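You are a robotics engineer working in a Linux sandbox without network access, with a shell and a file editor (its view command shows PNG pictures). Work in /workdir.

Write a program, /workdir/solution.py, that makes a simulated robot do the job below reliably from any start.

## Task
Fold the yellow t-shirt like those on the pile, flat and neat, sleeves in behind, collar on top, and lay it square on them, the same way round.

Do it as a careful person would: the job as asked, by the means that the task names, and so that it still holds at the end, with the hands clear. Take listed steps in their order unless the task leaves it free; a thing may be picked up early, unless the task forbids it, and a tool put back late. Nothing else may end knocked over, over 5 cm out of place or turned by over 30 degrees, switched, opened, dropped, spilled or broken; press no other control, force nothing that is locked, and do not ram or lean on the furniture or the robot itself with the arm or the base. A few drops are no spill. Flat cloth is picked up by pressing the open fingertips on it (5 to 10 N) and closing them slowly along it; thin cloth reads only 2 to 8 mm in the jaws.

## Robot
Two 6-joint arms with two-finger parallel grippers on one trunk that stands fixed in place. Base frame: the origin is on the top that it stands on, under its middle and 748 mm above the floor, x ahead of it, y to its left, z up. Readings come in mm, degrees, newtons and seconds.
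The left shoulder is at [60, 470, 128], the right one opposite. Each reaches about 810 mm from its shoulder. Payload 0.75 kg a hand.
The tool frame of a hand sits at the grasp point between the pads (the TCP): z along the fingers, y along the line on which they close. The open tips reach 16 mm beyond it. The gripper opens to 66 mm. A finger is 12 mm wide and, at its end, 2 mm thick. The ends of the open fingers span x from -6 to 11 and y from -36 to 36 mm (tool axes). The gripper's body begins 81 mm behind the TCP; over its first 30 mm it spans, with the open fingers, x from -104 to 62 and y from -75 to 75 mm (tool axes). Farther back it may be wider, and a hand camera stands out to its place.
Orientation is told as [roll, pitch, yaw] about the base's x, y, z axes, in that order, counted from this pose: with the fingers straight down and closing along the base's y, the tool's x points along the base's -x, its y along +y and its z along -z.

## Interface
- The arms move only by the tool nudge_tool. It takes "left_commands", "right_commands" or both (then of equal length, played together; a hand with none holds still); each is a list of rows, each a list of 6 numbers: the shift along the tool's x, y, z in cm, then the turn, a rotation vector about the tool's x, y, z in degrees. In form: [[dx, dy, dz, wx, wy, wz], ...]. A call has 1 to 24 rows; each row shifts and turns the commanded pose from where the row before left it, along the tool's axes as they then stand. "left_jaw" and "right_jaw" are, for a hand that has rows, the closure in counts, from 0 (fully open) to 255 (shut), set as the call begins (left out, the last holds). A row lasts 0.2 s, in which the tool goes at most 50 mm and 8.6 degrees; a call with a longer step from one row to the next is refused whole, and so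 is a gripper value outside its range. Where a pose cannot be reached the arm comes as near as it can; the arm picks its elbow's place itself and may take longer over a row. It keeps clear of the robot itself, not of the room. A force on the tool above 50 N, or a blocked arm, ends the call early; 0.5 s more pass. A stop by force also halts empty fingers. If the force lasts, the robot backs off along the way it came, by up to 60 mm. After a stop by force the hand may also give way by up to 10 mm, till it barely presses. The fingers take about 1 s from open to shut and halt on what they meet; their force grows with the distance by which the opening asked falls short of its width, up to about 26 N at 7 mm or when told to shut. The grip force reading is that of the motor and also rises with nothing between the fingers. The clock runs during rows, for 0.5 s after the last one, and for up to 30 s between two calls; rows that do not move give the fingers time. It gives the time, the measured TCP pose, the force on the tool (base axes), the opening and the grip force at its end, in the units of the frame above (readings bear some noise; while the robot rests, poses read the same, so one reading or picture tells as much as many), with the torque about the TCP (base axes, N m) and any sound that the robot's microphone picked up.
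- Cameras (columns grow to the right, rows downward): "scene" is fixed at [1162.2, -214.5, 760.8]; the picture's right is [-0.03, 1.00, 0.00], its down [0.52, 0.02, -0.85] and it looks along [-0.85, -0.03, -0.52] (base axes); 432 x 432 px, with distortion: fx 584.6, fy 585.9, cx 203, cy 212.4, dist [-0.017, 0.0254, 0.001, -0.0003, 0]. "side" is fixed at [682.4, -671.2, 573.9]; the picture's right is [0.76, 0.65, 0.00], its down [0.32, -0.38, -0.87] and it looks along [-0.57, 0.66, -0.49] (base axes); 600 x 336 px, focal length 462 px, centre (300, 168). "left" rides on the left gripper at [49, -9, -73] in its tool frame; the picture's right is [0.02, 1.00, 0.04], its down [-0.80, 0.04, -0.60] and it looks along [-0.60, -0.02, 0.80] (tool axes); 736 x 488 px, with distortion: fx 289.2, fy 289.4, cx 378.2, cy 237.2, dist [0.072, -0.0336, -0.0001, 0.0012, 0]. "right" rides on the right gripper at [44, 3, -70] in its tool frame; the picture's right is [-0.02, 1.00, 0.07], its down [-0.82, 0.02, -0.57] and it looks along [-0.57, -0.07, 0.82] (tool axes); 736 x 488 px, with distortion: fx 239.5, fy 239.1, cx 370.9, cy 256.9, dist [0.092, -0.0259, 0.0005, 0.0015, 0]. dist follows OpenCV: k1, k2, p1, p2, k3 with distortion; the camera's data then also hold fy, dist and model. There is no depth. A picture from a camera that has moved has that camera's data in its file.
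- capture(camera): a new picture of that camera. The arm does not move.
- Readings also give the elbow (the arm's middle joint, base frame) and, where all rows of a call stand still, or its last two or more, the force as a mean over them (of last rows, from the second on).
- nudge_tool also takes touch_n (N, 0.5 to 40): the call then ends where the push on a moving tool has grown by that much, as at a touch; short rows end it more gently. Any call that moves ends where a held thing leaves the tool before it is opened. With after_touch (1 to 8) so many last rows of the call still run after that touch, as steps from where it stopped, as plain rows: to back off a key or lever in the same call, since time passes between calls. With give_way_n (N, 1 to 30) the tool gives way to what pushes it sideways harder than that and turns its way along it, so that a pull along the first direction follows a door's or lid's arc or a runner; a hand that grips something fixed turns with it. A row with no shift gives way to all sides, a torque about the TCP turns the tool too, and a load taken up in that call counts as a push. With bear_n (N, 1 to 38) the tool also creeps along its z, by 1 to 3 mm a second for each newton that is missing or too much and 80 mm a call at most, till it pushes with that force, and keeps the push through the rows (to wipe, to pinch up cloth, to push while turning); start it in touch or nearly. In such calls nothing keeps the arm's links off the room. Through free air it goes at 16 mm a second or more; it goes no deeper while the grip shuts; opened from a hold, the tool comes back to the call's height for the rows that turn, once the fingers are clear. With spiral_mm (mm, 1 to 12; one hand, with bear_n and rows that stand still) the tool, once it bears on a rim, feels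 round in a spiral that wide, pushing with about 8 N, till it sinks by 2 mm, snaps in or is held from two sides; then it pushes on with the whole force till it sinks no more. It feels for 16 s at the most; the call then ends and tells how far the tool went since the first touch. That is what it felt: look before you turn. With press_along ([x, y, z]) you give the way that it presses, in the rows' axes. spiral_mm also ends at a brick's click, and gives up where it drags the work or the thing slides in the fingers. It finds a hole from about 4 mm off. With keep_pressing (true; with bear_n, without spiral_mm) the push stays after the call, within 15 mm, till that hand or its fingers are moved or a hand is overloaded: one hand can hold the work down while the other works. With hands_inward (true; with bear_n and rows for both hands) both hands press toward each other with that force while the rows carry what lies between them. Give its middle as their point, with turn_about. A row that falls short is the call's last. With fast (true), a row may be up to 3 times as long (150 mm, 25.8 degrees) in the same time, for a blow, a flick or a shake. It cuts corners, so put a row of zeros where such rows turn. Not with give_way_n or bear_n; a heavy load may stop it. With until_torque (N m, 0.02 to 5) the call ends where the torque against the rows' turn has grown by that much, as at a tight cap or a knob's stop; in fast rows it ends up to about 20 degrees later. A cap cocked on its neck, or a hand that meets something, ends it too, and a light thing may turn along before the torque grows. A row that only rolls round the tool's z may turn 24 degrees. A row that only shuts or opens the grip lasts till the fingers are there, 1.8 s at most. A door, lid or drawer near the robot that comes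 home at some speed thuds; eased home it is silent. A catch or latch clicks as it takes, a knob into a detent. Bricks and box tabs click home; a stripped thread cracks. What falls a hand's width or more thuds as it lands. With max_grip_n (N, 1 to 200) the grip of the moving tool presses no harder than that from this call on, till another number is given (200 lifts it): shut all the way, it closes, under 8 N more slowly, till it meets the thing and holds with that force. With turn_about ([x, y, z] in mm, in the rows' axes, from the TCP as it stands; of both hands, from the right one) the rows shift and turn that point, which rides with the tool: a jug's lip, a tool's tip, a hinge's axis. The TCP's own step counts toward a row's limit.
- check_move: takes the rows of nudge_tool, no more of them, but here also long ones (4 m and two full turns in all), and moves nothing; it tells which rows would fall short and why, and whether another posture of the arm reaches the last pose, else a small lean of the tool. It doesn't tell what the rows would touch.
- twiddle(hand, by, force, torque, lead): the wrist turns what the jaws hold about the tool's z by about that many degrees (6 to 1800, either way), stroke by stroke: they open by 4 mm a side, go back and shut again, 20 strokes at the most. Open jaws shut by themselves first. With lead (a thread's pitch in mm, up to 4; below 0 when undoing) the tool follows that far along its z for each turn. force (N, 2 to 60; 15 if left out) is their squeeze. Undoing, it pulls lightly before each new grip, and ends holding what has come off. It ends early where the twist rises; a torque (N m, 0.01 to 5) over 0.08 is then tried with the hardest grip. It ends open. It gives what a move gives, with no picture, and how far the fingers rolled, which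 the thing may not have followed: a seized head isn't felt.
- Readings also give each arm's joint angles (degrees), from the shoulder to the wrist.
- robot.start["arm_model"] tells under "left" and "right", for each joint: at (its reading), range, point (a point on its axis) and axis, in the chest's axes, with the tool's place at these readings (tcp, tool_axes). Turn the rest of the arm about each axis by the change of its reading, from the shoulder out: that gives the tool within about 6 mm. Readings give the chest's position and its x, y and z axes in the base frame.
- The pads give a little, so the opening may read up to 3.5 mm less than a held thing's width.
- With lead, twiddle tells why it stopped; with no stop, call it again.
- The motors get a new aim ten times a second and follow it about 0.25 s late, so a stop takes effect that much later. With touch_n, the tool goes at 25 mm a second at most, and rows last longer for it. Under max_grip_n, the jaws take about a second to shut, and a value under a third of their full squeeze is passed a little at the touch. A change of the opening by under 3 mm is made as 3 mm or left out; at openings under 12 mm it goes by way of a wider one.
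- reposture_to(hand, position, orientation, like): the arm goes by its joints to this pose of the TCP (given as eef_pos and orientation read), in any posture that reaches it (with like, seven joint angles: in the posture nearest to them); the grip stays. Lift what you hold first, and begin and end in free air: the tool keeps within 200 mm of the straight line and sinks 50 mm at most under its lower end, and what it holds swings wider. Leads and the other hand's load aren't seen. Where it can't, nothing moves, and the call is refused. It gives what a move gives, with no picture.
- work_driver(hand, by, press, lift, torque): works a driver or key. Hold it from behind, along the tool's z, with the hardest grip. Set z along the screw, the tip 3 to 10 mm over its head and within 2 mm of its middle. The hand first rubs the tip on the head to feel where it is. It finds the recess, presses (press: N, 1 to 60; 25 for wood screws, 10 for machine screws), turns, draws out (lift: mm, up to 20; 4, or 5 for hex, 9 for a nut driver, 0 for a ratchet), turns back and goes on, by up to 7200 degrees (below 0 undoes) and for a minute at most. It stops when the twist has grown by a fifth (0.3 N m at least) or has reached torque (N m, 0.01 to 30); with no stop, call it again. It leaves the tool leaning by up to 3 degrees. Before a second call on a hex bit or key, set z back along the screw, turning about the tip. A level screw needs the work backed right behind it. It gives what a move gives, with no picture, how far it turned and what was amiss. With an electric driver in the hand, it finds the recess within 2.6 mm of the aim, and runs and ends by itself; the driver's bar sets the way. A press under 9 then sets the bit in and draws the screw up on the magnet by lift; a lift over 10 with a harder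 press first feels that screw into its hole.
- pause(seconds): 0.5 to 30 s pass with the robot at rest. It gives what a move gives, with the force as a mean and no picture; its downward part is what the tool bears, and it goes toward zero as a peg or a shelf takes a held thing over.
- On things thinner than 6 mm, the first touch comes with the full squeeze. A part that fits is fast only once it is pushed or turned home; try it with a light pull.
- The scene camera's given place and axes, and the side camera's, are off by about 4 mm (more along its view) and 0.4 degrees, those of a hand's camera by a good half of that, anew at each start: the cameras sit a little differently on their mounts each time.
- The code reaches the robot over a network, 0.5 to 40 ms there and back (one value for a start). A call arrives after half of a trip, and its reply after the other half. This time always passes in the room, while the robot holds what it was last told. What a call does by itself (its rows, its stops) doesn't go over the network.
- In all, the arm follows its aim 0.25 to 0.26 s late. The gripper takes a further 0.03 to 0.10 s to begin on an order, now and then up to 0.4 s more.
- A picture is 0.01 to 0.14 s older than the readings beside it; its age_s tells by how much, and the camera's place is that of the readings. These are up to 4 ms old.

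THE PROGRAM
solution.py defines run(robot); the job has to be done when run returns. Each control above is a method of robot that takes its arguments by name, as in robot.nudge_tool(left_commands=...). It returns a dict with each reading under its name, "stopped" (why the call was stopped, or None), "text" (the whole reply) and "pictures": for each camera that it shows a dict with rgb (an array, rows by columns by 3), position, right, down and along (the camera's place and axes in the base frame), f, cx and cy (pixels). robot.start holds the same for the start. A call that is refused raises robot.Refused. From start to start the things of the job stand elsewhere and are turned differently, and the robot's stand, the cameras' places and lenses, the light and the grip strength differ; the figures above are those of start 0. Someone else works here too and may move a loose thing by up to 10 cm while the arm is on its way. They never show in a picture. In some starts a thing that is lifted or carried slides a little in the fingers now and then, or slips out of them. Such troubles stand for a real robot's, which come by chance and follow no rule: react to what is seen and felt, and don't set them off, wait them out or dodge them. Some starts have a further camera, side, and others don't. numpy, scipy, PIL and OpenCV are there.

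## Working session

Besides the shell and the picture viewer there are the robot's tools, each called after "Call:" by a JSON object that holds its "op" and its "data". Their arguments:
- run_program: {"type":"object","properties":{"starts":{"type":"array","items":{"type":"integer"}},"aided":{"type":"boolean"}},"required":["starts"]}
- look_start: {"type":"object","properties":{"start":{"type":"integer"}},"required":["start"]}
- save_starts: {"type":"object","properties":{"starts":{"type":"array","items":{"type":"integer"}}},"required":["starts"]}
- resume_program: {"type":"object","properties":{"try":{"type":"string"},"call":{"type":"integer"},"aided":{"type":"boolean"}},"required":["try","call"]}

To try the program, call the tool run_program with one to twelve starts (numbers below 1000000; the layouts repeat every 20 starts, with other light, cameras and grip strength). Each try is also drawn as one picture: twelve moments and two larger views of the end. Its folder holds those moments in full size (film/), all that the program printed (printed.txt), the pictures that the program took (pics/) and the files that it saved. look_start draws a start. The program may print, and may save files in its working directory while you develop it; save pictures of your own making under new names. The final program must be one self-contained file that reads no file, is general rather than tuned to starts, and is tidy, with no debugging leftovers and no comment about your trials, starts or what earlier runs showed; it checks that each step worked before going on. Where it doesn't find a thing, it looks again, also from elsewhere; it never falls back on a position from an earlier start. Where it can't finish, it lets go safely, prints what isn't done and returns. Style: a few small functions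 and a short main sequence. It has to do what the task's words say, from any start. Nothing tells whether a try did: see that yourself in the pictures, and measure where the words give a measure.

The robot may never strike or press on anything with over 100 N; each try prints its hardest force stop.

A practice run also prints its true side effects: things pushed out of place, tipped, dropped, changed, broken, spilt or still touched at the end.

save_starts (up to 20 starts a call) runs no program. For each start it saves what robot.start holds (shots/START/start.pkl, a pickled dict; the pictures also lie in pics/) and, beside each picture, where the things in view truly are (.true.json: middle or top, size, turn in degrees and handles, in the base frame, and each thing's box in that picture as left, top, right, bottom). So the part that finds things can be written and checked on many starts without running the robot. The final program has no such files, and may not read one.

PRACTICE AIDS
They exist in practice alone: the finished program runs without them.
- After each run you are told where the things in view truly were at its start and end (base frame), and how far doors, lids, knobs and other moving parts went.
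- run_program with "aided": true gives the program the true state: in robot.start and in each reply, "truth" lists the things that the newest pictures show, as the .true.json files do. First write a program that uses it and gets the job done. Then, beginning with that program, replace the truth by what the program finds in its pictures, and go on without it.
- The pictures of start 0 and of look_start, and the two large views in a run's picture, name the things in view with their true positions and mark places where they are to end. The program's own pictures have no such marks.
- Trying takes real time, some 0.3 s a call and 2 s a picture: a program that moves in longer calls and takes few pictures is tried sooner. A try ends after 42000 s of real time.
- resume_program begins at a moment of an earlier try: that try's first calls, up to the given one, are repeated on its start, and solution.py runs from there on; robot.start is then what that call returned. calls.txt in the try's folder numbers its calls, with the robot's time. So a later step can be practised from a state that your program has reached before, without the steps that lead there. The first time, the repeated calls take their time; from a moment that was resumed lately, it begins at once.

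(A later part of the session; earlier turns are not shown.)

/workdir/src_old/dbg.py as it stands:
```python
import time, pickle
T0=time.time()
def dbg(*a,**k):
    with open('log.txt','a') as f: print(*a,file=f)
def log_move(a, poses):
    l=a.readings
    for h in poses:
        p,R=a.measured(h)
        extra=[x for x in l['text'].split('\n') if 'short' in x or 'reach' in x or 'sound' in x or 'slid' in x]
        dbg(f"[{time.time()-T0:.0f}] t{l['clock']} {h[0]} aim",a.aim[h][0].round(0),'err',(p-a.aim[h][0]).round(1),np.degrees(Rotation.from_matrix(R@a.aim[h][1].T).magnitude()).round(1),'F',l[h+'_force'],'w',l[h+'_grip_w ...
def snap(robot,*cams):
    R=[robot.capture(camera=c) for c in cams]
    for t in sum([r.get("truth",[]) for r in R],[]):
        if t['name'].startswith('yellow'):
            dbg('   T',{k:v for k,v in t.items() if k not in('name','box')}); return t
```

```bash
cd /workdir && cat src/vision.py src/shapes.py
```

```text
# ---------------------------------------------------------------- seeing

FINGER = np.array([[[13, 30, 19], [-8, 30, 19], [13, 40, 19]], [[22, 30, -75], [-18, 30, -75], [30, 85, -75]]], float)
ERROR_SIZES = np.array([1.0, 0.7, 0.8, 2.2, 1.6, 2.2, 2.5, 2.5, 3.0, 0.25, 0.25, 0.25])
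CELL, CORNER, CELLS = 2.0, -150 - 700j, (500, 650)
EYE, GAZE = np.array([47.0, 0.0, -72.0]), np.array([-0.29, 0.0, 0.957])


class View:
    """A picture of a hand's camera, sorted into yellow cloth (1), hidden (0) and anything else (-1)."""

    def __init__(self, hand, picture, tip, axes):
        self.hand, self.joints = hand, inverse(hand, tip, axes)[0]
        self.place = axes.T @ (picture["position"] - tip)
        self.facing = axes.T @ np.transpose([picture["right"], picture["down"], picture["along"]])
        self.lens = np.array([[picture["f"], 0, picture["cx"]], [0, picture.get("fy", picture["f"]), picture["cy"]], [0, 0, 1]])
        self.bend = np.array(picture.get("dist", np.zeros(5)), float)
        red, green, blue = cv2.split(cv2.GaussianBlur(picture["rgb"].astype(np.float32), (0, 0), 0.8) + 6)
        hidden = np.ones(red.shape, np.uint8)
        hidden[2:-2, 2:-2] = 0
        for side in (1, -1):
            finger = np.linspace(*FINGER * [1, side, 1], 30).reshape(-1, 3) - TIP
            spots = self.pixels((finger - self.place) @ self.facing, bent=False)
            cv2.fillConvexPoly(hidden, cv2.convexHull(spots[np.isfinite(spots[:, 0])].astype(np.int32)), 1)
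        yellowness, redness = np.log(green / blue), np.log(red / green)
        sure = (yellowness > 0.5) & (redness > -0.15) & (redness < yellowness - 0.1) & (hidden == 0)
        level, tint, bright = np.median([yellowness[sure], redness[sure], green[sure]], 1) if sure.any() else (1, 0.3, 100)
        yellow = (yellowness - 1.5 * np.maximum(redness - tint, 0) > 0.5 * level) & (redness > -0.15) & (green > 0.25 * bright)
        dark = ((green < 0.3 * bright) & ~yellow).astype(np.uint8)
        hidden |= cv2.dilate(cv2.erode(dark, np.ones((9, 9))), np.ones((15, 15)))
        self.label = np.where(hidden, 0, np.where(yellow, 1, -1)).astype(np.float32)
        self.glow = green - blue

    def pixels(self, points, bent=True):
        """Picture places of points in the camera's frame; NaN where they are out of its sight."""
        x, y = np.moveaxis(points[..., :2] / np.where(points[..., 2:] > 1, points[..., 2:], np.nan), -1, 0)
        if bent:
            k1, k2, p1, p2, k3 = self.bend
            r = x * x + y * y
            gain = np.where((r < 4) & (3 * k1 * r + 5 * k2 * r * r > -0.6), 1 + r * (k1 + r * (k2 + r * k3)), np.nan)
            x, y = x * gain + 2 * p1 * x * y + p2 * (r + 2 * x * x), y * gain + 2 * p2 * x * y + p1 * (r + 2 * y * y)
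        return np.stack([x, y], -1) * self.lens.diagonal()[:2] + self.lens[:2, 2]

    def pose(self, errors):
        """Where the camera truly stood, given the errors of the joints and of the camera's mount."""
        error = errors[self.hand]
        tip, axes = forward(self.hand, self.joints + error[:6])
        return tip + axes @ (self.place + error[6:9]), axes @ Rotation.from_rotvec(error[9:], degrees=True).as_matrix() @ self.facing

    def labels(self, errors, points):
        eye, axes = self.pose(errors)
        spots = np.nan_to_num(self.pixels((points - eye) @ axes), nan=-9).astype(np.float32)
        return cv2.remap(self.label, spots, None, cv2.INTER_LINEAR)

    def edge_rays(self):
        """Pairs of rays, in the camera's frame, through points on the cloth's edges and a step along them."""
        pairs = [np.zeros((1, 2, 2))]
        blind = cv2.dilate((self.label == 0).astype(np.uint8), np.ones((9, 9)))
        for line in cv2.findContours((self.label > 0).astype(np.uint8), cv2.RETR_EXTERNAL, cv2.CHAIN_APPROX_NONE)[0]:
            if cv2.contourArea(line) > 600:
                line = line[:, 0]
                along = ndimage.gaussian_filter1d(line.astype(float), 3, axis=0, order=1, mode="wrap")
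                along /= np.linalg.norm(along, axis=1, keepdims=True) + 1e-9
                across, steps = along[:, ::-1] * [1, -1], np.arange(-3, 3.5, 0.5)
                slope = np.diff(sample(self.glow.T, line + steps[:, None, None] * across), axis=0) ** 2 + 1e-9
                exact = line + across * ((steps[1:] - 0.25) @ slope / slope.sum(0))[:, None]
                pairs.append(np.stack([exact, exact + along], 1)[blind[line[:, 1], line[:, 0]] == 0][::3])
        pairs = np.concatenate(pairs)
        flat = cv2.undistortPointsIter(pairs.reshape(-1, 1, 2), self.lens, self.bend, None, None, (3, 30, 1e-6))
        flat = flat.reshape(-1, 2, 2)[1:]
        return np.insert(flat[(flat[:, 0] ** 2).sum(1) < 2], 2, 1, axis=2)


def sample(image, points):
    return ndimage.map_coordinates(image, np.moveaxis(points, -1, 0), order=1, mode="nearest")


def calibrate(views, belongs):
    """Joint and camera errors and the cloth's height that make its edges agree in all views, and their misfit."""
    sizes = np.r_[ERROR_SIZES, ERROR_SIZES, 8.0]
    rays, state = [view.edge_rays() for view in views], np.zeros(25)

    def unpack(values):
        return dict(zip(HANDS, np.split((values * sizes)[:24], 2))), values[24] * sizes[24]

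    def ground(values):
        errors, height = unpack(values)
        cast = [(eye, pairs @ axes.T) for pairs, (eye, axes) in zip(rays, (view.pose(errors) for view in views))]
        return [eye[:2] + ray[..., :2] * (height - eye[2]) / np.minimum(ray[..., 2:], -1e-3) for eye, ray in cast]

    rays = [pairs[belongs(spots[:, 0] @ [1, 1j])] for pairs, spots in zip(rays, ground(state))]
    owner = np.repeat(np.arange(len(views)), [len(pairs) for pairs in rays])
    for slack in (30, 20, 12, 8, 5, 3, 2, 1.5, 1, 1, 1):
        spots, ahead = np.moveaxis(np.concatenate(ground(state)), 1, 0)
        normals = (ahead - spots)[:, ::-1] * [1, -1] / np.linalg.norm(ahead - spots, axis=1, keepdims=True)
        moves = np.stack([np.concatenate(ground(state + step))[:, 0] - spots for step in np.eye(25) / 100], -1) * 100
        keys, rows, gaps = np.c_[spots, (10 + 2 * slack) * normals], [], []
        for k in np.unique(owner):
            distance, nearest = cKDTree(keys[owner == k]).query(keys)
            i = np.flatnonzero((owner != k) & (distance < 5 + 2.5 * slack))
            j = np.flatnonzero(owner == k)[nearest[i]]
            rows.append(np.einsum("na,nab->nb", normals[j], moves[i] - moves[j]))
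            gaps.append((normals[j] * (spots[i] - spots[j])).sum(1))
        rows, gaps = np.concatenate(rows), np.concatenate(gaps)
        weighted = rows.T * 0.3 / len(views) / (slack ** 2 + gaps ** 2)
        state -= np.linalg.solve(weighted @ rows + np.eye(25), weighted @ gaps + state)
    return *unpack(state), np.median(abs(gaps))


LEFT_HALF = np.array([0, 151j, 230 + 151j, 218 + 187j, 299 + 238j, 358 + 138j, 384 + 70j, 398 + 50j, 388 + 25j, 385])
SHIRT = np.r_[LEFT_HALF, LEFT_HALF[-2::-1].conj()]
PRINT = np.array([232 + 45j, 245 + 60j, 290 + 10j, 312 - 10j, 280 - 35j, 232 - 52j])
NECK, MIDDLE = 385, 200


def trimmed(left=np.inf, right=np.inf, below=0.0):
    """The shirt's outline with its sides or its lower part folded away."""
    return np.maximum(SHIRT.real, below) + 1j * np.clip(SHIRT.imag, -right, left)


FOLDED = trimmed(84, 84, 207)


def border(outline):
    """Points along an outline and their outward normals."""
    sides = [(a, b, int(abs(b - a) / 8)) for a, b in zip(outline, outline[1:]) if abs(b - a) > 14]
    return (np.concatenate([a + (b - a) * (np.arange(n) + 0.5) / n for a, b, n in sides]),
            np.concatenate([[1j * (b - a) / abs(b - a)] * n for a, b, n in sides]))


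def beyond(corners, spots):
    """How far spots lie outside the convex hull of the corners (negative inside)."""
    faces = ConvexHull(xyz(corners)[:, :2]).equations
    return (xyz(spots, 1.0) @ faces.T).max(-1)


class Plan:
    """Several views merged into a plan of the table at one height: cloth 1, unseen 0, else -1."""

    def __init__(self, views, errors, height):
        spots = CORNER + CELL * (np.arange(CELLS[0])[:, None] + 1j * np.arange(CELLS[1]))
        labels = np.array([view.labels(errors, xyz(spots, height)) for view in views])
        self.cells = np.sign(np.where(labels < 0, 1.6 * labels, labels).sum(0))
        self.dbg = views, errors, height #DBG

    def cloth(self, spots):
        return sample(self.cells, xyz((spots - CORNER) / CELL)[..., :2])

    def edge(self, frame, points, normals, reach):
        """How far along its normal the cloth's edge lies from each point of a frame; NaN where none is seen."""
        steps = np.arange(-reach, reach + 1.0)[:, None]
        values = self.cloth(frame.at(points + steps * normals))
        crossing = (values[1:-2] > 0) & (values[2:-1] <= 0) & (values[3:] < 0)
        nearest = np.argmin(np.where(crossing, abs(steps[1:-2]), np.inf), 0)
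        return np.where(crossing.any(0), nearest + 1.5 - reach, np.nan)

    def search(self, outline, avoid=None):
        """The frame in which an outline with the print on its chest matches best, and how well (up to 1)."""
        coarse = cv2.resize(self.cells, None, fx=0.2, fy=0.2, interpolation=cv2.INTER_AREA)
        spots = CORNER + CELL * (2 + 2j + 5 * (np.arange(len(coarse))[:, None] + 1j * np.arange(coarse.shape[1])))
        if avoid is not None:
            coarse[beyond(avoid, spots) < 0] = -1
        middle, found = (outline.real.min() + NECK) / 2, []
        for angle in range(-180, 180, 8):
            body, mark = (cv2.fillPoly(np.zeros((71, 71), np.float32), [np.int32(
                1.6 * xyz(spin(angle) * (corners - middle))[:, 1::-1] + 560)], 1, shift=4) for corners in (outline, PRINT))
            kernel = 2 * body - cv2.dilate(body, np.ones((7, 7))) - 2.5 * mark
            scores = cv2.filter2D(coarse, -1, kernel / abs(kernel).sum(), borderType=cv2.BORDER_CONSTANT)
            found.append((scores.max(), angle, spots.flat[scores.argmax()] - spin(angle) * middle))
        score, angle, origin = max(found)
        return self.fit(Frame(origin, angle), *border(outline)), score

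    def fit(self, frame, points, normals):
        """The frame, moved so that these points of it lie on the cloth's edges."""
        slopes = np.c_[normals.real, normals.imag, (1j * (points - points.mean()) / normals).real / 100]
        for slack in (15, 10, 6, 4, 3):
            gaps = self.edge(frame, points, normals, 10 + 2 * slack)
            weighted = slopes.T * np.nan_to_num(1 / (1 + (gaps / slack) ** 2))
            x, y, turn = np.linalg.solve(weighted @ slopes + 0.2 * np.eye(3), weighted @ np.nan_to_num(gaps))
            angle = frame.angle + np.degrees(turn / 100)
            frame = Frame(frame.at(points.mean() + x + 1j * y) - spin(angle) * points.mean(), angle)
        return frame


def viewpoint(hand, target, floor, offset, wrist, distance):
    """A reachable pose whose camera looks at the target from about that offset and distance."""
    yaw, tilt, roll, far = combinations(np.arange(0, 360, 15), np.arange(-45, 31, 7.5), np.arange(-37.5, 38, 7.5),
                                        distance - np.arange(0, 121, 40))
    axes = attitude(yaw, tilt, roll)
    eye = target - far[:, None] * (axes @ GAZE)
    tip = eye + axes @ (TIP - EYE)
    cost = (np.linalg.norm((eye - target - xyz(offset))[:, :2], axis=1) + 1.2 * (distance - far)
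            + 2 * abs(inverse(hand, tip, axes)[0][:, 5] - wrist)
            + 100 * (strain(hand, tip, axes, floor) + np.maximum(170 - tip[:, 2], 0) + np.maximum(130 - tip[:, 0], 0)))
    return tip[cost.argmin()], axes[cost.argmin()]
```

```bash
cd /workdir && cat src/task.py src/dbg.py src/opts.py; cat tools/rep.py tools/ed.py
```

```text
# ---------------------------------------------------------------- the work place

PLATES = np.array([165 - 365j, -170 - 365j, -170 - 575j, 165 - 575j])


class Shirt(NamedTuple):
    plan: Plan
    frame: Frame
    open_sides: tuple


class Grip(NamedTuple):
    spot: complex
    yaw: float
    tilt: float


class Bench:
    """The arms and what they have found out about the table and the pile."""

    def __init__(self, robot):
        self.robot, self.arms = robot, Arms(robot, self.floor)
        self.table, self.pile_top, self.pile = 0.0, 60.0, None
        self.half_width = self.pile_end = self.known_table = self.shirt_spot = None

    def floor(self, spots):
        if self.pile is None:
            return self.pile_top + 60
        local = self.pile.local(spots) - 300
        outside = np.maximum(abs(local.real) - 100, abs(local.imag) - 90)
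        return np.interp(outside, [15, 45], [self.pile_top + 5, self.table])

    def picture(self, hand):
        picture = self.robot.capture(camera=hand)["pictures"][hand]
        return dbg_view(View(hand, picture, *self.arms.reading(hand)), picture) #DBG
        return View(hand, picture, *self.arms.reading(hand))

    def look(self, hand, spot, height, shots):
        """Views of a spot, one for each (offset of the camera, wrist angle, distance)."""
        views = []
        for shot in shots:
            self.arms.travel({hand: viewpoint(hand, xyz(spot, height), self.floor, *shot)})
            views.append(self.picture(hand))
        return views

    def plan(self, views, height):
        return Plan(views, self.arms.errors, height)

    def survey(self):
        """Find the shirt and the pile, and calibrate the arms on the shirt's outline."""
        views = []
        for x, y in ((300, 200), (450, 100), (200, 330), (450, 350)):
            for hand, side in zip(HANDS, (1, -1)):
                views += self.look(hand, x + 1j * side * y, 0, [(0, -90 * side, 520), (0, 90 * side, 520)])
            shirt, shirt_score = self.plan(views, 0).search(SHIRT)
            pile, pile_score = self.plan(views, 45).search(FOLDED, avoid=shirt.at(SHIRT))
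            dbg('coarse', shirt, shirt_score, pile, pile_score) #DBG
            if min(shirt_score, pile_score) > 0.4:
                break
        else:
            raise Setback("the shirt and the pile were not both found")
        for hand, side in (("right", -1), ("left", 1)):
            views += self.look(hand, shirt.at(220), 0, [(150 + 100j * side, 110 * side, 470), (-80j * side, 35 * side, 380),
                                                        (-170, -35 * side, 500), (230j * side, -110 * side, 450)])
        self.arms.errors, height, misfit = calibrate(
            views, lambda spots: (beyond(shirt.at(SHIRT), spots) < 45) & (beyond(pile.at(FOLDED), spots) > 40))
        dbg('calib', self.arms.errors, height, misfit) #DBG
        if not misfit < 2:
            raise Setback("the views of the shirt do not agree")
        self.table, self.pile, self.shirt_spot = height - 3, pile, shirt.at(220)
        self.known_table = np.r_[shirt.at(SHIRT), pile.at(FOLDED), PLATES]
        self.measure_pile()

    def measure_pile(self):
        """The place, height and size of the pile's top shirt; its print gives the height in stereo."""
        for _ in range(3):
            middle = self.pile.at(300)
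            views = self.look("left", middle, self.pile_top, [(120j, -45, 400), (0, 0, 400), (-120j, 45, 400)])
            pile, score = self.plan(views, self.pile_top - 6).search(FOLDED, avoid=self.shirt_spot + 130 * spin(np.arange(0, 360, 45)))
            if score < 0.5:
                continue
            heights = self.table + np.arange(15.0, 130)
            patch = pile.at(np.dot([1, 1j], combinations(np.arange(222, 330, 3), np.arange(-66, 67, 3))))
            labels = sum(view.labels(self.arms.errors, xyz(patch, heights[:, None])) for view in views)
            self.pile_top = heights[(labels ** 2).sum(1).argmax()]
            plan = self.plan(views, self.pile_top - 6)
            self.pile = plan.fit(pile, *border(FOLDED))
            points, normals = border(FOLDED)
            gaps = plan.edge(self.pile, points, normals, 20)
            self.half_width = 84 + np.nanmean(gaps[abs(normals.imag) > 0.99])
            self.pile_end = 207 - np.nanmedian(gaps[normals.real < -0.99])
            dbg_plan('pile', plan, self.pile, FOLDED, self.pile.at(303), score, self.pile_top, self.half_width, self.pile_end) #DBG
            if abs(self.pile.at(300) - middle) < 60 and np.isfinite(self.half_width + self.pile_end):
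                return
        raise Setback("the pile was not found")

    def find_shirt(self):
        """The shirt on the table and which of its sides (1 left, -1 right) are not tucked in."""
        views = []
        for hand, wrists in (("right", (-90, 90)), ("right", (45, -45)), ("left", (-60, 60))):
            views += self.look(hand, self.shirt_spot, self.table, [(0, wrist, 520) for wrist in wrists])
            plan, found = self.plan(views, self.table + 7), []
            for open_sides in ((1, -1), (1,), (-1,), ()):
                frame, score = plan.search(self.outline(open_sides), avoid=self.pile.at(FOLDED))
                found.append((score, open_sides, frame))
            score, open_sides, frame = max(found)
            seen = np.mean(plan.cloth(frame.at(border(self.outline(open_sides))[0])) != 0)
            dbg_plan('shirt', plan, frame, self.outline(open_sides), open_sides, seen, np.round([100 * f[0] for f in found])) #DBG
            if score > 0.55:
                self.shirt_spot = frame.at(220)
                if seen > 0.98 or hand == "left":
                    return Shirt(plan, frame, open_sides)
        raise Setback("the shirt does not lie spread out on the table")

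    def outline(self, open_sides):
        return trimmed(*(np.inf if side in open_sides else self.half_width for side in (1, -1)))

    def crowding(self, spots):
        """By how much outlines overlap the pile or the robot's feet, or leave the known part of the table."""
        over = [30 - beyond(self.pile.at(FOLDED), spots), 70 - abs(spots), -0.5 * beyond(PLATES, spots),
                0.5 * (beyond(self.known_table, spots) - 35)]
        return np.maximum(over, 0).max(-1).sum(0)

    def best_grip(self, hand, spot, ridge, turn=0.0, twists=(-15, 0, 15)):
        """Cost and grip of the easiest pinch along a ridge from which the hand can still turn by that much."""
        twist, flip, tilt = combinations(twists, (0, 180), np.arange(-30, 46, 15))
        yaw = np.asarray(ridge)[..., None] + twist + flip
        tip, axes = xyz(np.asarray(spot)[..., None], self.table + 5), attitude(yaw, tilt)
        wrist = inverse(hand, tip, axes)[0][..., 5]
        cost = (20 * strain(hand, tip, axes, self.floor) + 20 * strain(hand, tip + [0, 0, 45], axes, self.floor)
                + 5 * np.maximum(abs(wrist - turn) - 150, 0) + 0.1 * abs(wrist - turn / 2) + abs(tilt) + abs(twist))
        best = cost.argmin(-1)
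        return cost.min(-1), Grip(spot, ridge + (twist + flip)[best], tilt[best])

    def pinch(self, plan, grips, opening=36, force=9):
        """Press the open fingertips on the cloth and close them along it."""
        arms = self.arms
        arms.travel({hand: (xyz(grip.spot, self.table + 55), attitude(grip.yaw, grip.tilt)) for hand, grip in grips.items()})
        patch = np.dot([1, 1j], combinations(np.arange(-90, 91, 4), np.arange(-90, 91, 4)))
        spots = np.concatenate([grip.spot + patch for grip in grips.values()])
        agreement = self.plan([self.picture(hand) for hand in grips], self.table + 9).cloth(spots) * plan.cloth(spots)
        dbg('close look', (agreement < 0).sum() / (agreement != 0).sum(), grips) #DBG
        if (agreement < 0).sum() > 0.2 * (agreement != 0).sum():
            raise Setback("the shirt is no longer where it was seen")
        softness = {hand: 1 / (0.5 + 2e5 / abs(grip.spot - complex(*SHOULDER[hand][:2])) ** 2) for hand, grip in grips.items()}
        arms.follow({hand: [arms.aim(hand, 8.5 * abs(spin(grip.tilt).imag) - 52 - force * softness[hand])]
                     for hand, grip in grips.items()}, 12, opening)
        for _ in range(4):
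            lack = {hand: force - arms.readings[hand + "_force"][2] for hand in grips}
            if all(-6 < value < 2.5 for value in lack.values()):
                break
            arms.follow({hand: [arms.aim(hand, -np.clip(lack[hand] * softness[hand], -6, 7))] for hand in grips})
        arms.follow({hand: [arms.aim(hand, 0.1)] for hand in grips}, 0.011, 0)
        if min(arms.readings[hand + "_grip_width"] for hand in grips) < 1:
            raise Setback("a pinch took no cloth")

    def paths(self, grips, keys):
        """Poses of both hands for keys of (spot between them, turn, height, lean, the lean's weight).

        With a positive lean the fingers point to the left of the line from the right hand to the left.
        """
        left, right = grips["left"].spot, grips["right"].spot
        keys = np.array([((left + right) / 2, 0, self.table + 4, 0, 0.1), *keys], complex)
        steps = [np.linspace(a, b, 2 + int(np.linalg.norm((b - a)[:3] * [1, 3, 1]) / 45))[1:] for a, b in zip(keys, keys[1:])]
        middle, *rest = np.concatenate([keys[:1], *steps]).T
        turn, height, lean, weight = np.real(rest)
        paths, others = {}, [None] * len(turn)
        for hand, grip in grips.items():
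            tips = xyz(middle + (grip.spot - middle[0]) * spin(turn), height)
            way = np.sign((spin(grip.yaw) / (left - right)).real)
            wishes = [(0, grip.tilt, way * value) for value in lean]
            weights = [(50, 50, 50)] + [(4, 1.5, value) for value in weight[1:]]
            paths[hand] = list(zip(tips, lean_along(hand, tips, grip.yaw + turn, wishes, weights, self.floor, others)))
            others = [arm_balls(hand, *pose) for pose in paths[hand]]
        return {hand: path[1:] for hand, path in paths.items()}

    def carry(self, paths, step=32):
        self.arms.follow(paths, step)
        dbg_snap(self) #DBG
        if min(self.arms.readings[hand + "_grip_width"] for hand in paths) < 1:
            raise Setback("the cloth slipped out of a hand")

    def release(self, hands=HANDS):
        """Open the fingers a little and draw them back."""
        self.arms.follow({hand: [self.arms.aim(hand, 3)] for hand in hands}, 1.1, 26)
        poses = {hand: self.arms.aim(hand) for hand in hands}
        self.arms.follow({hand: [(tip - 35 * axes[:, 2] + [0, 0, rise], axes) for rise in (5, 35)]
                          for hand, (tip, axes) in poses.items()}, 20)


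# ---------------------------------------------------------------- the folds

def fold_line(shirt, across):
    """The spots for the left hand (at the hem) and the right (at the shoulder) on a line along the shirt."""
    spots = {}
    for hand, end, way in (("left", 0, -1), ("right", 377, 1)):
        frame = shirt.frame
        if len(shirt.open_sides) == 1:
            points, normals = border(SHIRT)
            near = (abs(points.real - end) < 110) & (points.imag * shirt.open_sides[0] > -55)
            frame = shirt.plan.fit(frame, points[near], normals[near])
        gaps = shirt.plan.edge(frame, end + 1j * (across + np.arange(-8, 9, 4)), way, 110)
        if np.isnan(gaps).all():
            raise Setback("the end of a fold line was not seen")
        spots[hand] = frame.at(end + way * (np.nanmedian(gaps) - 26) + 1j * across)
    return spots


def smoother_side(shirt):
    """The side to take the shirt by: what is turned over on the other side then falls open."""
    points, normals = border(SHIRT)
    missing = shirt.plan.cloth(shirt.frame.at(points - np.arange(10, 41, 10)[:, None] * normals)) < 0
    dbg('missing', missing[:, points.imag > 0].mean(), missing[:, points.imag < 0].mean()) #DBG
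    return -1 if missing[:, points.imag > 0].mean() > missing[:, points.imag < 0].mean() + 0.1 else 1


def line_cost(bench, frames, across, turn=0.0):
    """How hard it is to pinch a line along the shirt, for an array of frames."""
    return sum(bench.best_grip(hand, frames.at(along + 1j * across), frames.angle, np.asarray(turn)[..., None])[0]
               for hand, along in zip(HANDS, (26, 351)))


def frames_round(spot, reach, angles):
    x, y, angle = combinations(np.linspace(-reach, reach, 11), np.linspace(-reach, reach, 11), angles)
    return Frame(spot + x + 1j * y - MIDDLE * spin(angle), angle)


def folding_place(bench, side):
    """Where to lay the shirt with its first side tucked in, so that the arms can do all the folds."""
    frames, across = frames_round(285 - 150j, 90, np.arange(-135, -82, 7.5)), side * (bench.half_width + SLACK)
    cost = 10 * bench.crowding(frames.at(border(bench.outline((-side,)))[0][::3, None]).T) + line_cost(bench, frames, -across)
    for hand, along, way in (("left", 26, -1), ("right", 351, 1)):
        for edge in (1, -1):
            tips = xyz(frames.at(along + 80j * edge), bench.table + 15)
            cost += 0.7 * np.min([strain(hand, tips, attitude(frames.angle + flip, 0, roll * edge), bench.floor)
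                                  for flip, roll in ((0, -40), (180, 40))], 0)
        cost += 20 * strain(hand, xyz(frames.at(MIDDLE + 55j * way), bench.table + np.array([[5], [60]])),
                            attitude(frames.angle - 90 * way, 42), bench.floor).max(0)
    dbg('place', frames.at(MIDDLE)[cost.argmin()], frames.angle[cost.argmin()], cost.min()) #DBG
    return Frame(frames.origin[cost.argmin()], frames.angle[cost.argmin()])


def slide_within_reach(bench, shirt, across):
    """Drag the flat shirt the shortest way to where both hands can pinch that line."""
    frames = frames_round(shirt.frame.at(MIDDLE), 125, shirt.frame.angle + np.arange(-70, 21, 10))
    points = border(SHIRT)[0][::3, None]
    points = points[shirt.plan.cloth(shirt.frame.at(0.92 * points[:, 0] + 0.08 * MIDDLE)) >= 0]
    cost = (10 * bench.crowding(frames.at(points).T) + abs(frames.at(points) - shirt.frame.at(points)).mean(0)
            + sum(line_cost(bench, frames, across + spare, -120 - frames.angle) for spare in (-15, 15)))
    goal = Frame(frames.origin[cost.argmin()], frames.angle[cost.argmin()])
    turn = goal.angle - shirt.frame.angle
    dbg('slide', goal.at(MIDDLE) - shirt.frame.at(MIDDLE), turn, cost.min()) #DBG
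    spots = {"left": fold_line(shirt, 110)["left"], "right": fold_line(shirt, across)["right"]}
    grips = {hand: bench.best_grip(hand, spot, shirt.frame.angle, turn, np.arange(-75, 91, 15))[1] for hand, spot in spots.items()}
    middle = sum(spots.values()) / 2
    paths = bench.paths(grips, [(middle, 0, bench.table + 20, 0, 1), (goal.at(shirt.frame.local(middle)), turn, bench.table + 16, 0, 1)])
    bench.pinch(shirt.plan, grips, opening=28)
    bench.carry(paths, 22)
    bench.release()


def tuck_first_side(bench, shirt):
    """Lift the shirt by one fold line, turn it and lay it down on the part beyond the line."""
    side = smoother_side(shirt)
    across, goal = side * (bench.half_width + SLACK), folding_place(bench, side)
    spots = fold_line(shirt, across)
    angle = np.angle(spots["right"] - spots["left"], deg=True)
    turn = wrap(goal.angle - angle + 90) - 90
    choices = {hand: bench.best_grip(hand, spot, angle, turn) for hand, spot in spots.items()}
    dbg('first', side, [c[0].round() for c in choices.values()]) #DBG
    if max(cost for cost, _ in choices.values()) > 150:
        return slide_within_reach(bench, shirt, across)
    grips, start = {hand: grip for hand, (_, grip) in choices.items()}, sum(spots.values()) / 2
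    keys = [(start - 1j * side * spin(angle) * back, share * turn, bench.table + height, 0, 0.1)
            for back, share, height in ((18, 0, 80), (78, 0.15, 300))]
    keys += [(goal.at(188 + 1j * (across - side * back)), turn, bench.table + height, side * lean, weight)
             for back, height, lean, weight in ((255, 350, 0, 0.1), (310, 315, 0, 0.1), (205, 150, 10, 0.1),
                                                (65, 25, 40, 0.3), (8, 14, 45, 1))]
    paths = bench.paths(grips, keys)
    bench.pinch(shirt.plan, grips)
    bench.carry(paths, 35)
    bench.release()


def tuck_second_side(bench, shirt):
    """Raise the open side by its fold line till the sleeve hangs free, and lay it back on the sleeve."""
    side = shirt.open_sides[0]
    spots = fold_line(shirt, side * (bench.half_width + SLACK))
    angle = np.angle(spots["right"] - spots["left"], deg=True)
    grips = {hand: bench.best_grip(hand, spot, angle)[1] for hand, spot in spots.items()}
    keys = [(sum(spots.values()) / 2 - 1j * side * spin(angle) * back, 0, bench.table + height, side * lean, weight)
            for back, height, lean, weight in ((18, 50, 0, 0.1), (140, 165, 0, 0.1), (95, 115, 10, 0.1),
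                                               (30, 35, 40, 0.3), (5, 16, 45, 2))]
    paths = bench.paths(grips, keys)
    bench.pinch(shirt.plan, grips)
    bench.carry(paths, 30)
    bench.release()


def fold_onto_pile(bench, shirt):
    """Lift the strip by its middle and lay it on the pile with the lower half underneath."""
    plan, frame = shirt.plan, shirt.frame
    along = np.arange(150.0, 351, 10)
    left, right = (np.nanmedian(plan.edge(frame, along + 1j * side * bench.half_width, 1j * side, 40)) for side in (1, -1))
    neck = np.nanmedian(plan.edge(frame, NECK + 1j * np.arange(-20, 21, 5), 1, 40))
    dbg('strip', left, right, neck) #DBG
    if not np.isfinite(left + right + neck):
        raise Setback("the edges of the folded sides were not seen")
    middle = bench.pile_end - V['a'] + neck + 0.5j * (left - right)
    half = bench.half_width + (left + right) / 2 - V['inset']
    grips = {hand: Grip(frame.at(middle + 1j * way * half), frame.angle - 90 * way, 37.5) for hand, way in zip(HANDS, (-1, 1))}
    turn, top = wrap(bench.pile.angle - frame.angle), bench.pile_top
    keys = [(frame.at(middle), 0, bench.table + 230, 0, 0.1), (frame.at(middle - 50), 0.15 * turn, top + 220, 0, 0.1)]
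    keys += [(bench.pile.at(bench.pile_end + back), turn, top + height, lean, weight) for back, height, lean, weight in V['lay']]
    paths = bench.paths(grips, keys)
    reach = [np.linalg.norm(tip - SHOULDER["right"]) for tip, _ in paths["right"]]
    together = np.argmax(np.r_[reach, np.inf] > V['reach'])
    dbg('together', together, len(reach), paths['right'][together - 1][0]) #DBG
    bench.pinch(plan, grips, opening=V['open'], force=12)
    bench.carry({hand: path[:together] for hand, path in paths.items()})
    if together < len(reach):
        bench.release(["right"])
        bench.carry({"left": paths["left"][together:]})
    bench.release(HANDS[:1 + (together == len(reach))])


SLACK = 8


def run(robot):
    bench = Bench(robot)
    dbg_start(bench) #DBG
    bench.survey()
    for _ in range(6):
        try:
            shirt = bench.find_shirt()
            if len(shirt.open_sides) == 2:
                tuck_first_side(bench, shirt)
            elif shirt.open_sides:
                tuck_second_side(bench, shirt)
            else:
                bench.measure_pile()
                fold_onto_pile(bench, shirt)
                break
        except Setback as setback:
            print(setback)
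            dbg('SETBACK', setback) #DBG
            bench.release()
    dbg_end(bench) #DBG
    bench.arms.travel({})


import time, pickle
T0=time.time(); NPLAN=[0]
np.set_printoptions(linewidth=250,suppress=True,precision=1,legacy='1.25')
def short(x):
    if isinstance(x,(complex,np.complexfloating)): return f'({x.real:.0f},{x.imag:.0f})'
    if isinstance(x,(float,np.floating)): return f'{x:.2f}' if abs(x)<2 else f'{x:.1f}'
    if isinstance(x,dict): return '{'+' '.join(f'{k}:{short(v)}' for k,v in x.items())+'}'
    if isinstance(x,(tuple,list)): return '['+' '.join(map(short,x))+']'
    return str(x)
def dbg(*a):
    with open('log.txt','a') as f: print(*map(short,a),file=f)
def log_move(a, poses):
    l=a.readings; out=[f"[{time.time()-T0:.0f}] t{l['clock']}"]
    for h in poses:
        p,R=a.reading(h)
        out+=[h[0],a.aim(h)[0].round().astype(int),'e',(p-a.sent[h][0]).round().astype(int),round(np.degrees(Rotation.from_matrix(R@a.sent[h][1].T).magnitude())),'Fz',str(l[h+'_force'][2]),'w',str(l[h+'_grip_width']),'|']
    dbg(*out,l['stopped'] or '',*[x for x in l['text'].split('\n') if 'short' in x or 'reach' in x or 'sound' in x or 'slid' in x])
def dbg_view(v,p): v.rgb=p['rgb']; return v
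def dbg_warp(views,errors,P):
    acc=np.zeros(P.shape); n=np.zeros(P.shape[:2]+(1,))
    for v in views:
        eye,ax=v.pose(errors); uv=np.nan_to_num(v.pixels((P-eye)@ax),nan=-9).astype(np.float32)
        w=((cv2.remap(v.label,uv,None,0)!=0)+1e-4)[...,None]*np.where(n>.5,1e-6,1); acc+=w*cv2.remap(np.ascontiguousarray(v.rgb),uv,None,2); n+=w
    im=(acc/n)[...,::-1]; return np.clip(im*(215/np.percentile(im[...,2],92)),0,255).astype(np.uint8).copy()
def dbg_plan(name,plan,frame,outline,*info):
    dbg(name,frame,*info); views,errors,h=plan.dbg
    L=np.arange(440,-50,-1.)[:,None]+1j*np.arange(270,-270,-1.); im=dbg_warp(views,errors,xyz(frame.at(L),h))
    cv2.polylines(im,[np.int32(np.c_[270-outline.imag,440-outline.real])],True,(0,0,255)); NPLAN[0]+=1
    cv2.imwrite(f'plan{NPLAN[0]:02d}_{name}.png',im)
def dbg_snap(bench):
    r=bench.robot.capture(camera='scene')
    if 'side' in bench.robot.start['pictures']: bench.robot.capture(camera='side')
    for t in r.get('truth',[]):
        if t['name'].startswith('yellow'): dbg('   T',{k:t[k] for k in('own_corners','neck','top_z')})
def dbg_end(bench):
    p=bench.pile; z=bench.pile_top+22
    views=bench.look('left',p.at(300),z,[(0,0,380)])
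    L=np.arange(440,165,-.5)[:,None]+1j*np.arange(135,-135,-.5); im=dbg_warp(views,bench.arms.errors,xyz(p.at(L),z))
    cv2.polylines(im,[np.int32(2*np.c_[135-FOLDED.imag,440-FOLDED.real])],True,(0,0,255),2); cv2.imwrite('end_top.png',im)
    for k,(h,off) in enumerate((('left',-280j),('right',-80+300j))):
        v=bench.look(h,p.at(300),z,[(off*spin(p.angle),0,340)])[0]; eye,ax=v.pose(bench.arms.errors)
        d=xyz(p.at(300),z-15)-eye; r=np.cross(d,[0,0,1]); r/=np.linalg.norm(r); u=np.cross(d,r); u/=np.linalg.norm(u)
        g=np.arange(-150,150,.6); cv2.imwrite(f'end_side{k}.png',dbg_warp([v],bench.arms.errors,eye+d+g[None,:,None]*r+g[50:-50,None,None]*u))
def dbg_start(bench):
    k=int(bench.robot.start['pictures']['left']['f']*10+bench.robot.start['pictures']['right']['cx']*10)
    rng=np.random.default_rng(k); name=''
    for key,opts in OPTS.items():
        i=rng.integers(len(opts)); V[key]=opts[i]
        if len(opts)>1: name+=f'{key}{opts[i] if np.isscalar(opts[i]) else i} '
    dbg('VAR',name)
V={}
OPTS=dict(a=[10],reach=[785],inset=[26,34],open=[44],lay=[[(195,205,0,.1),(120,100,15,.1),(55,32,45,.3),(26,24,50,2)],[(215,205,0,.1),(190,165,0,.1),(140,85,15,.1),(75,32,45,.3),(26,24,50,2)]])
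import sys,glob,os,re,cv2,numpy as np; sys.path.insert(0,'/workdir/tools')
from sheet import sheet
run=sys.argv[1]; mode=sys.argv[2]; sel=sys.argv[3:]
D=[d for d in sorted(glob.glob(f'/workdir/runs/{run}_*'),key=lambda d:int(re.findall(r'start(\d+)',d)[0])) if os.path.exists(d+'/log.txt') and (not sel or d.split('start')[1] in sel)]
ims=[];L=[]; blank=np.zeros((490,540,3),np.uint8)
if mode=='plans':
    cols=[]
    for d in D:
        lines=[l for l in open(d+'/log.txt') if re.match('shirt|pile|close|SETB',l)]; k=0; fs=[]
        for l,nx in zip(lines,lines[1:]+['']):
            if l[:4] in('shir','pile'): k+=1
            if l.startswith('shirt') and not nx.startswith('shirt'): fs.append(f'{d}/plan{k:02d}_shirt.png')
        cols.append(fs[1:])
    for d,c in zip(D,cols):
        for k,f in enumerate(c): ims.append(cv2.imread(f)); L.append(d.split('start')[1]+'.'+str(k+1))
    sheet(ims,'/workdir/view/a.png',min(8,len(ims)),200 if len(ims)>8 else 300 if len(ims)<6 else 220,L)
if mode=='end':
    for d in D:
        if not os.path.exists(d+'/end_top.png'): continue
        var=open(d+'/log.txt').readline()[4:].strip(); t=cv2.resize(cv2.imread(d+'/end_top.png'),(250,254),interpolation=cv2.INTER_AREA)
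        s=np.vstack([cv2.resize(cv2.imread(f'{d}/end_side{k}.png') if os.path.exists(f'{d}/end_side{k}.png') else blank,(160,127),interpolation=cv2.INTER_AREA) for k in (0,1)])
        ims.append(np.hstack([t,s])); L.append(d.split('start')[1]+' '+var)
    sheet(ims,'/workdir/view/b.png',min(4,len(ims)),410,L)
if mode=='log':
    for d in D:
        print('==',d[14:]); os.system(f"grep -vE '^(\\[|   T|calib)|leans' {d}/log.txt | cut -c1-110")
def sub(f,*pairs):
    p=f'/workdir/src/{f}.py'; s=open(p).read()
    for a,b in zip(pairs[::2],pairs[1::2]):
        assert s.count(a)==1,(s.count(a),a); s=s.replace(a,b)
    open(p,'w').write(s)
def block(f,start,end,new):
    p=f'/workdir/src/{f}.py'; s=open(p).read(); assert s.count(start)==1,start; i=s.index(start); j=s.index(end,i+1) if end else len(s)
    open(p,'w').write(s[:i]+new+s[j:])
```

```bash
cd /workdir && ls runs | tail -15; ls runs/010_start55 runs/010_start42 runs/010_start42/pics; cut -c1-230 runs/010_start55/log.txt | tail -32; echo; cat runs/010_start42/log.txt | grep coarse
```

```text
009_start29
009_start34
009_start37
009_start39
010_start40
010_start41
010_start42
010_start43
010_start45
010_start48
010_start50
010_start51
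010_start53
010_start55
010_start57
runs/010_start42:
calls.txt
film
film.png
log.txt
pics
printed.txt
solution.py

runs/010_start42/pics:
000_left.json
000_left.png
000_right.json
000_right.png
000_scene.json
000_scene.png
000_side.json
000_side.png
003_left.json
003_left.png
007_left.json
007_left.png
011_right.json
011_right.png
015_right.json
015_right.png
019_left.json
019_left.png
023_left.json
023_left.png
026_right.json
026_right.png
030_right.json
030_right.png
033_left.json
033_left.png
037_left.json
037_left.png
040_right.json
040_right.png
044_right.json
044_right.png
047_left.json
047_left.png
051_left.json
051_left.png
054_right.json
054_right.png
058_right.json
058_right.png

runs/010_start55:
calls.txt
film
film.png
log.txt
pics
plan01_pile.png
plan02_shirt.png
printed.txt
solution.py
[43] t52.6 l [264 -13 255] e [-2  2  7] 1 Fz 2.1 w 66.1 | r [ 330 -520  280] e [-1  1 -2] 0 Fz -1.7 w 66.1 | 
[47] t57.2 l [201  35 348] e [-1 -1 -5] 1 Fz -2.8 w 66.1 | r [ 330 -520  280] e [-1  1 -2] 0 Fz -1.6 w 66.1 | 
[51] t61.8 l [358  82 301] e [ 1  0 -3] 1 Fz 1.1 w 66.1 | r [ 330 -520  280] e [-1  1 -2] 0 Fz -1.1 w 66.1 | 
calib {left:[ 0.5 -0.6  0.4 -1.9 -0.8  1.6  0.4  0.2 -0.7  0.  -0.   0. ] right:[ 1.3 -0.7  0.2 -4.4  0.7  1.1 -0.  -1.1 -2.9 -0.3 -0.1  0. ]} -2.0 0.79
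[54] t65.8 l [157 289 353] e [2 3 3] 1 Fz 3.5 w 66.1 | r [ 330 -520  280] e [-2  0  0] 0 Fz -1.5 w 66.1 | 
[58] t69.8 l [152 201 283] e [-2  4  1] 1 Fz -2.9 w 66.1 | r [ 330 -520  280] e [-2  0  0] 0 Fz -1.7 w 66.1 | 
[60] t72.6 l [130 177 280] e [-1  2  1] 1 Fz -3.0 w 66.1 | r [ 330 -520  280] e [-2  0  0] 0 Fz -2.3 w 66.1 | 
pile [(367,397) -138.7] (140,197) 0.73 51.0 80.9 209.0
[65] t78.4 l [330 430 280] e [ 2  1 -2] 1 Fz 2.3 w 66.1 | r [ 277 -119  371] e [-2  1 -3] 1 Fz -5.6 w 66.1 | 
[66] t79.1 l [330 430 280] e [ 2  1 -2] 1 Fz 1.5 w 66.1 | r [ 277 -119  371] e [-1  1 -3] 1 Fz -5.6 w 66.1 | 
[70] t84.5 l [330 430 280] e [ 2  1 -2] 1 Fz 1.7 w 66.1 | r [ 278 -176  394] e [ 1  4 -6] 1 Fz 3.5 w 66.1 | 
[71] t86.0 l [330 430 280] e [ 2  1 -2] 1 Fz 1.7 w 66.1 | r [ 274 -183  404] e [ 2  3 -5] 1 Fz 1.3 w 66.1 | 
shirt [(186,-272) 37.9] [1] 1.00 [70. 73. 61. 53.]
left leans [[0 -30 0] [0 -30 -37] [0 -30 -52] [0 -22 -37]] strain 0.00
right leans [[0 15 0] [0 15 0] [0 15 -15] [0 15 -37]] strain 0.00
travel [65 8 53 27]
[76] t92.4 l [ 207 -156   77] e [0 2 2] 1 Fz -1.2 w 66.1 | r [459 -35 160] e [ -3   2 -12] 2 Fz -2.2 w 66.1 | 
[78] t93.9 l [ 154 -185   50] e [1 0 1] 1 Fz 1.1 w 66.1 | r [405  11  50] e [  1  -3 -11] 1 Fz 0.4 w 66.1 | 
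close look 0.01 {left:[(154,-185) 53.0 -30] right:[(405,11) 38.0 15]}
[83] t95.5 l [ 154 -185   -7] e [ 1 -1  8] 1 Fz 1.7 w 36.0 | r [405  11  -8] e [ 3 -1  8] 1 Fz 8.9 w 35.8 | 
[89] t96.3 l [ 154 -185  -14] e [ 1 -2 12] 1 Fz 5.3 w 36.2 | r [405  11  -8] e [ 4 -1  9] 1 Fz 9.8 w 35.8 | 
[96] t97.0 l [ 154 -185  -18] e [ 1 -4 16] 1 Fz 8.5 w 36.2 | r [405  11  -8] e [ 4 -1  8] 1 Fz 10.1 w 35.8 | 
[185] t104.3 l [ 154 -185  -18] e [ 2 -6 16] 2 Fz 10.2 w 4.1 | r [405  11  -8] e [2 0 8] 1 Fz 8.6 w 5.8 | 
[250] t109.5 l [ 157 -189   11] e [  4   0 -10] 1 Fz -2.0 w 4.0 | r [408   7  11] e [ 1 -4 -5] 1 Fz 0.3 w 3.4 | 
   T {own_corners:[[162.0 -218.0 -8.0] [271.0 -372.0 -8.0] [359.0 -160.0 9.0] [439.0 -100.0 -8.0]] neck:[481.0 -23.0 -8.0] top_z:14.0}
[271] t111.5 l [ 157 -189   14] e [  5   1 -10] 1 Fz -1.1 w 25.7 | r [408   7  14] e [ 1 -4 -7] 1 Fz -1.2 w 25.4 | 
[280] t112.6 l [ 149 -166   75] e [  4  -1 -36] 1 Fz -2.1 w 25.9 | r [388  18  76] e [  1  -3 -21] 1 Fz 0.1 w 25.4 |  left hand out of reach, approached as far as the arm can: row 3 (row 3: the arm would meet the other arm; short 
travel [188 27 71 73]
[281] t113.8 l [408 180 234] e [-260 -349 -198] 42 Fz -2.5 w 66.1 | r [ 521 -365  324] e [-135  375 -274] 44 Fz -0.1 w 65.3 |  left hand out of reach, approached as far as the arm can: row 1 (row 1: the arm would meet the other ar
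SETBACK an arm did not get where it was sent
[281] t115.0 l [ 152 -167   41] e [ 1  2 -4] 1 Fz -1.3 w 25.9 | r [390  17  59] e [ 0 -2 -8] 1 Fz -1.3 w 25.4 | 
[282] t115.7 l [ 144 -145  102] e [  7 -19 -64] 1 Fz 0.0 w 25.9 | r [366  16 117] e [ 22  -3 -68] 1 Fz 0.9 w 25.4 | stopped in row 2 (left hand): the arm was blocked (arm near the other arm); the commanded pose is now the measured

coarse [(66,-203) 8.1] 0.55 [(-135,210) 36.0] 0.37
coarse [(70,-207) 6.0] 0.60 [(251,234) 140.0] 0.30
coarse [(66,-195) 6.9] 0.60 [(231,254) 140.0] 0.30
coarse [(68,-195) 6.8] 0.61 [(-144,-300) -60.0] 0.25
```

```bash
cd /workdir && grep -n -B12 -A6 SETBACK runs/010_start53/log.txt | cut -c1-260; cat tools/lib.py; cat tools/sheet.py
```

```text
47-[329] t126.8 l [367  58   8] e [ 0  2 -8] 1 Fz -0.5 w 26.0 | r [ 367 -262    8] e [ 0 -1 -4] 1 Fz 0.0 w 26.0 | 
48-[331] t128.0 l [378  64  71] e [  5  -1 -34] 1 Fz 0.5 w 26.0 | r [ 387 -253   69] e [ -1  -1 -31] 0 Fz 0.8 w 26.0 |  left hand out of reach, approached as far as the arm can: row 2 (row 2: joint 2 at its end (1 is at the shoulder); short by 4.0 mm and 0.0 d
49-[334] t132.6 l [330 430 280] e [  4  -5 -33] 1 Fz 2.5 w 66.0 | r [ 278 -159  406] e [ -1   2 -42] 2 Fz -2.6 w 66.0 | 
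50-[338] t138.0 l [330 430 280] e [  4  -5 -33] 1 Fz 1.8 w 66.0 | r [ 310 -183  393] e [ -3   0 -33] 1 Fz 2.3 w 66.0 | 
51-[340] t141.0 l [330 430 280] e [  4  -5 -33] 1 Fz 2.2 w 66.0 | r [ 330 -200  406] e [ -3  -2 -33] 1 Fz -1.3 w 66.0 | 
52-shirt [(295,88) -90.4] [-1] 0.98 [56. 59. 85. 65.]
53-left leans [[0 0 0] [0 0 0] [0 0 15] [0 0 37]] strain 0.00
54-right leans [[0 0 0] [0 0 0] [0 0 -15] [0 0 -37]] strain 0.00
55-[345] t147.0 l [205  59 122] e [  4  -2 -32] 1 Fz 1.5 w 66.0 | r [ 198 -258  122] e [  2  -2 -29] 1 Fz 1.5 w 66.0 | 
56-[346] t147.9 l [206  59  46] e [  5  -2 -30] 1 Fz 1.2 w 66.0 | r [ 198 -258   46] e [  2  -2 -29] 1 Fz 1.2 w 66.0 | 
57-close look 0.07 {left:[(206,59) -91.3 0] right:[(198,-258) 88.7 0]}
58-[357] t149.6 l [206  59 -12] e [ 7 -8  5] 2 Fz 4.8 w 36.0 | r [ 198 -258   -9] e [7 7 4] 3 Fz 5.2 w 35.6 | stopped in row 5 (right hand): the force on the tool passed its limit at 72 N (the readings are from after the stop); the commanded pose is now the me
59:SETBACK stopped in row 5 (right hand): the force on the tool passed its limit at 72 N (the readings are from after the stop); the commanded pose is now the measured one
60-[369] t150.7 l [212  51  -5] e [-1  1 -3] 0 Fz 2.0 w 26.0 | r [ 205 -250   -2] e [-1 -2 -3] 1 Fz -0.4 w 25.6 | 
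61-[377] t152.1 l [212  52  65] e [ -2   4 -11] 1 Fz -2.4 w 26.0 | r [ 204 -252   68] e [-3 -6 -6] 1 Fz -2.5 w 25.6 | 
62-[380] t157.1 l [330 430 280] e [ 2  1 -2] 1 Fz 1.7 w 66.0 | r [ 223 -169  406] e [-1 -1 -3] 1 Fz -5.3 w 65.6 | 
63-[384] t162.5 l [330 430 280] e [ 2  1 -2] 1 Fz 2.8 w 66.0 | r [ 259 -198  393] e [ 2  3 -4] 1 Fz 4.6 w 65.6 | 
64-[387] t165.4 l [330 430 280] e [ 2  1 -2] 1 Fz 1.5 w 66.0 | r [ 276 -210  406] e [ 3  1 -5] 1 Fz 4.5 w 65.6 | 
65-shirt [(297,88) -90.6] [-1] 0.99 [55. 60. 85. 66.]
import sys,glob,json,pickle,time; sys.path.insert(0,'/workdir/tools')
from sheet import sheet
import os
for f in ('head','motion','vision','shapes'):
    if os.path.exists(f'/workdir/src/{f}.py'): exec(compile(open(f'/workdir/src/{f}.py').read(),f'/workdir/src/{f}.py','exec'))
np.set_printoptions(linewidth=200,suppress=True,precision=1)
def truth(n):
    T={}
    for f in glob.glob(f'/workdir/shots/{n%20}/pics/*.true.json'):
        for t in json.load(open(f))['things']:
            if t['name'] not in T or t['centre'][2]>T[t['name']]['centre'][2]: T[t['name']]=t
    return T['yellow t-shirt'],T['folded yellow t-shirt']
def views9(n):
    d=f'/workdir/runs/009_start{n}'; V=[]
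    for r in pickle.load(open(d+'/rec.pkl','rb')):
        if r['k']%4==0: continue
        p=r['cam']; p['rgb']=cv2.imread(f"{d}/v_{r['hand']}{r['k']}.png")[...,::-1]; v=View(r['hand'],p,*r['meas']); v.rgb=p['rgb']; v.k=r['k']; V.append(v)
    return V
def overlay(v):
    im=v.rgb[...,::-1].copy(); im=np.clip(im*1.4,0,255).astype(np.uint8)
    for m,c in ((v.label>0,(0,0,255)),(v.label==0,(0,255,0))): cv2.drawContours(im,cv2.findContours(m.astype(np.uint8),cv2.RETR_LIST,cv2.CHAIN_APPROX_NONE)[0],-1,c,2)
    return im
import sys, cv2, numpy as np
def sheet(files,out,cols,w=None,labels=None):
    ims=[cv2.imread(f) if isinstance(f,str) else f for f in files]
    w=w or ims[0].shape[1]
    ims=[cv2.resize(i,(w,int(i.shape[0]*w/i.shape[1])),interpolation=cv2.INTER_AREA) for i in ims]
    h=max(i.shape[0] for i in ims)
    rows=(len(ims)+cols-1)//cols
    S=np.zeros((rows*h,cols*w,3),np.uint8)
    for k,i in enumerate(ims):
        i=i.copy()
        l=labels[k] if labels else (files[k][-28:] if isinstance(files[k],str) else str(k))
        cv2.putText(i,str(l),(3,14),0,0.45,(0,255,0),1)
        S[k//cols*h:k//cols*h+i.shape[0],k%cols*w:k%cols*w+w]=i
    cv2.imwrite(out,S)
if __name__=='__main__':
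    sheet(sys.argv[4:],sys.argv[1],int(sys.argv[2]),int(sys.argv[3]))
```

```bash
cd /workdir && grep -h "out of reach" runs/010_start*/log.txt | sed 's/.*| *//' | cut -c1-420 | sort | uniq | head -12; python3 tools/sheet.py view/a.png 3 500 runs/010_start42/pics/000_scene.png runs/010_start42/pics/003_left.png runs/010_start42/pics/007_left.png runs/010_start42/pics/011_right.png runs/010_start42/pics/033_left.png runs/010_start42/pics/000_side.png
```

```text
left hand out of reach, approached as far as the arm can: row 1 (row 1: the arm would meet the other arm; short by 44.0 mm and 0.0 degrees)
left hand out of reach, approached as far as the arm can: row 2 (row 2: joint 2 at its end (1 is at the shoulder); short by 4.0 mm and 0.0 degrees)
left hand out of reach, approached as far as the arm can: row 3 (row 3: the arm would meet the other arm; short by 8.0 mm and 0.0 degrees)
right hand out of reach, approached as far as the arm can: row 1 (row 1: joint 5 at its end (1 is at the shoulder); short by 13.0 mm and 0.0 degrees)
right hand out of reach, approached as far as the arm can: row 1 (row 1: joint 5 at its end (1 is at the shoulder); short by 14.0 mm and 0.0 degrees)
right hand out of reach, approached as far as the arm can: row 21 (row 21: joint 5 at its end (1 is at the shoulder); short by 9.0 mm and 2.0 degrees)
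right hand out of reach, approached as far as the arm can: row 9 (row 9: joint 5 at its end (1 is at the shoulder); short by 20.0 mm and 7.0 degrees)
```

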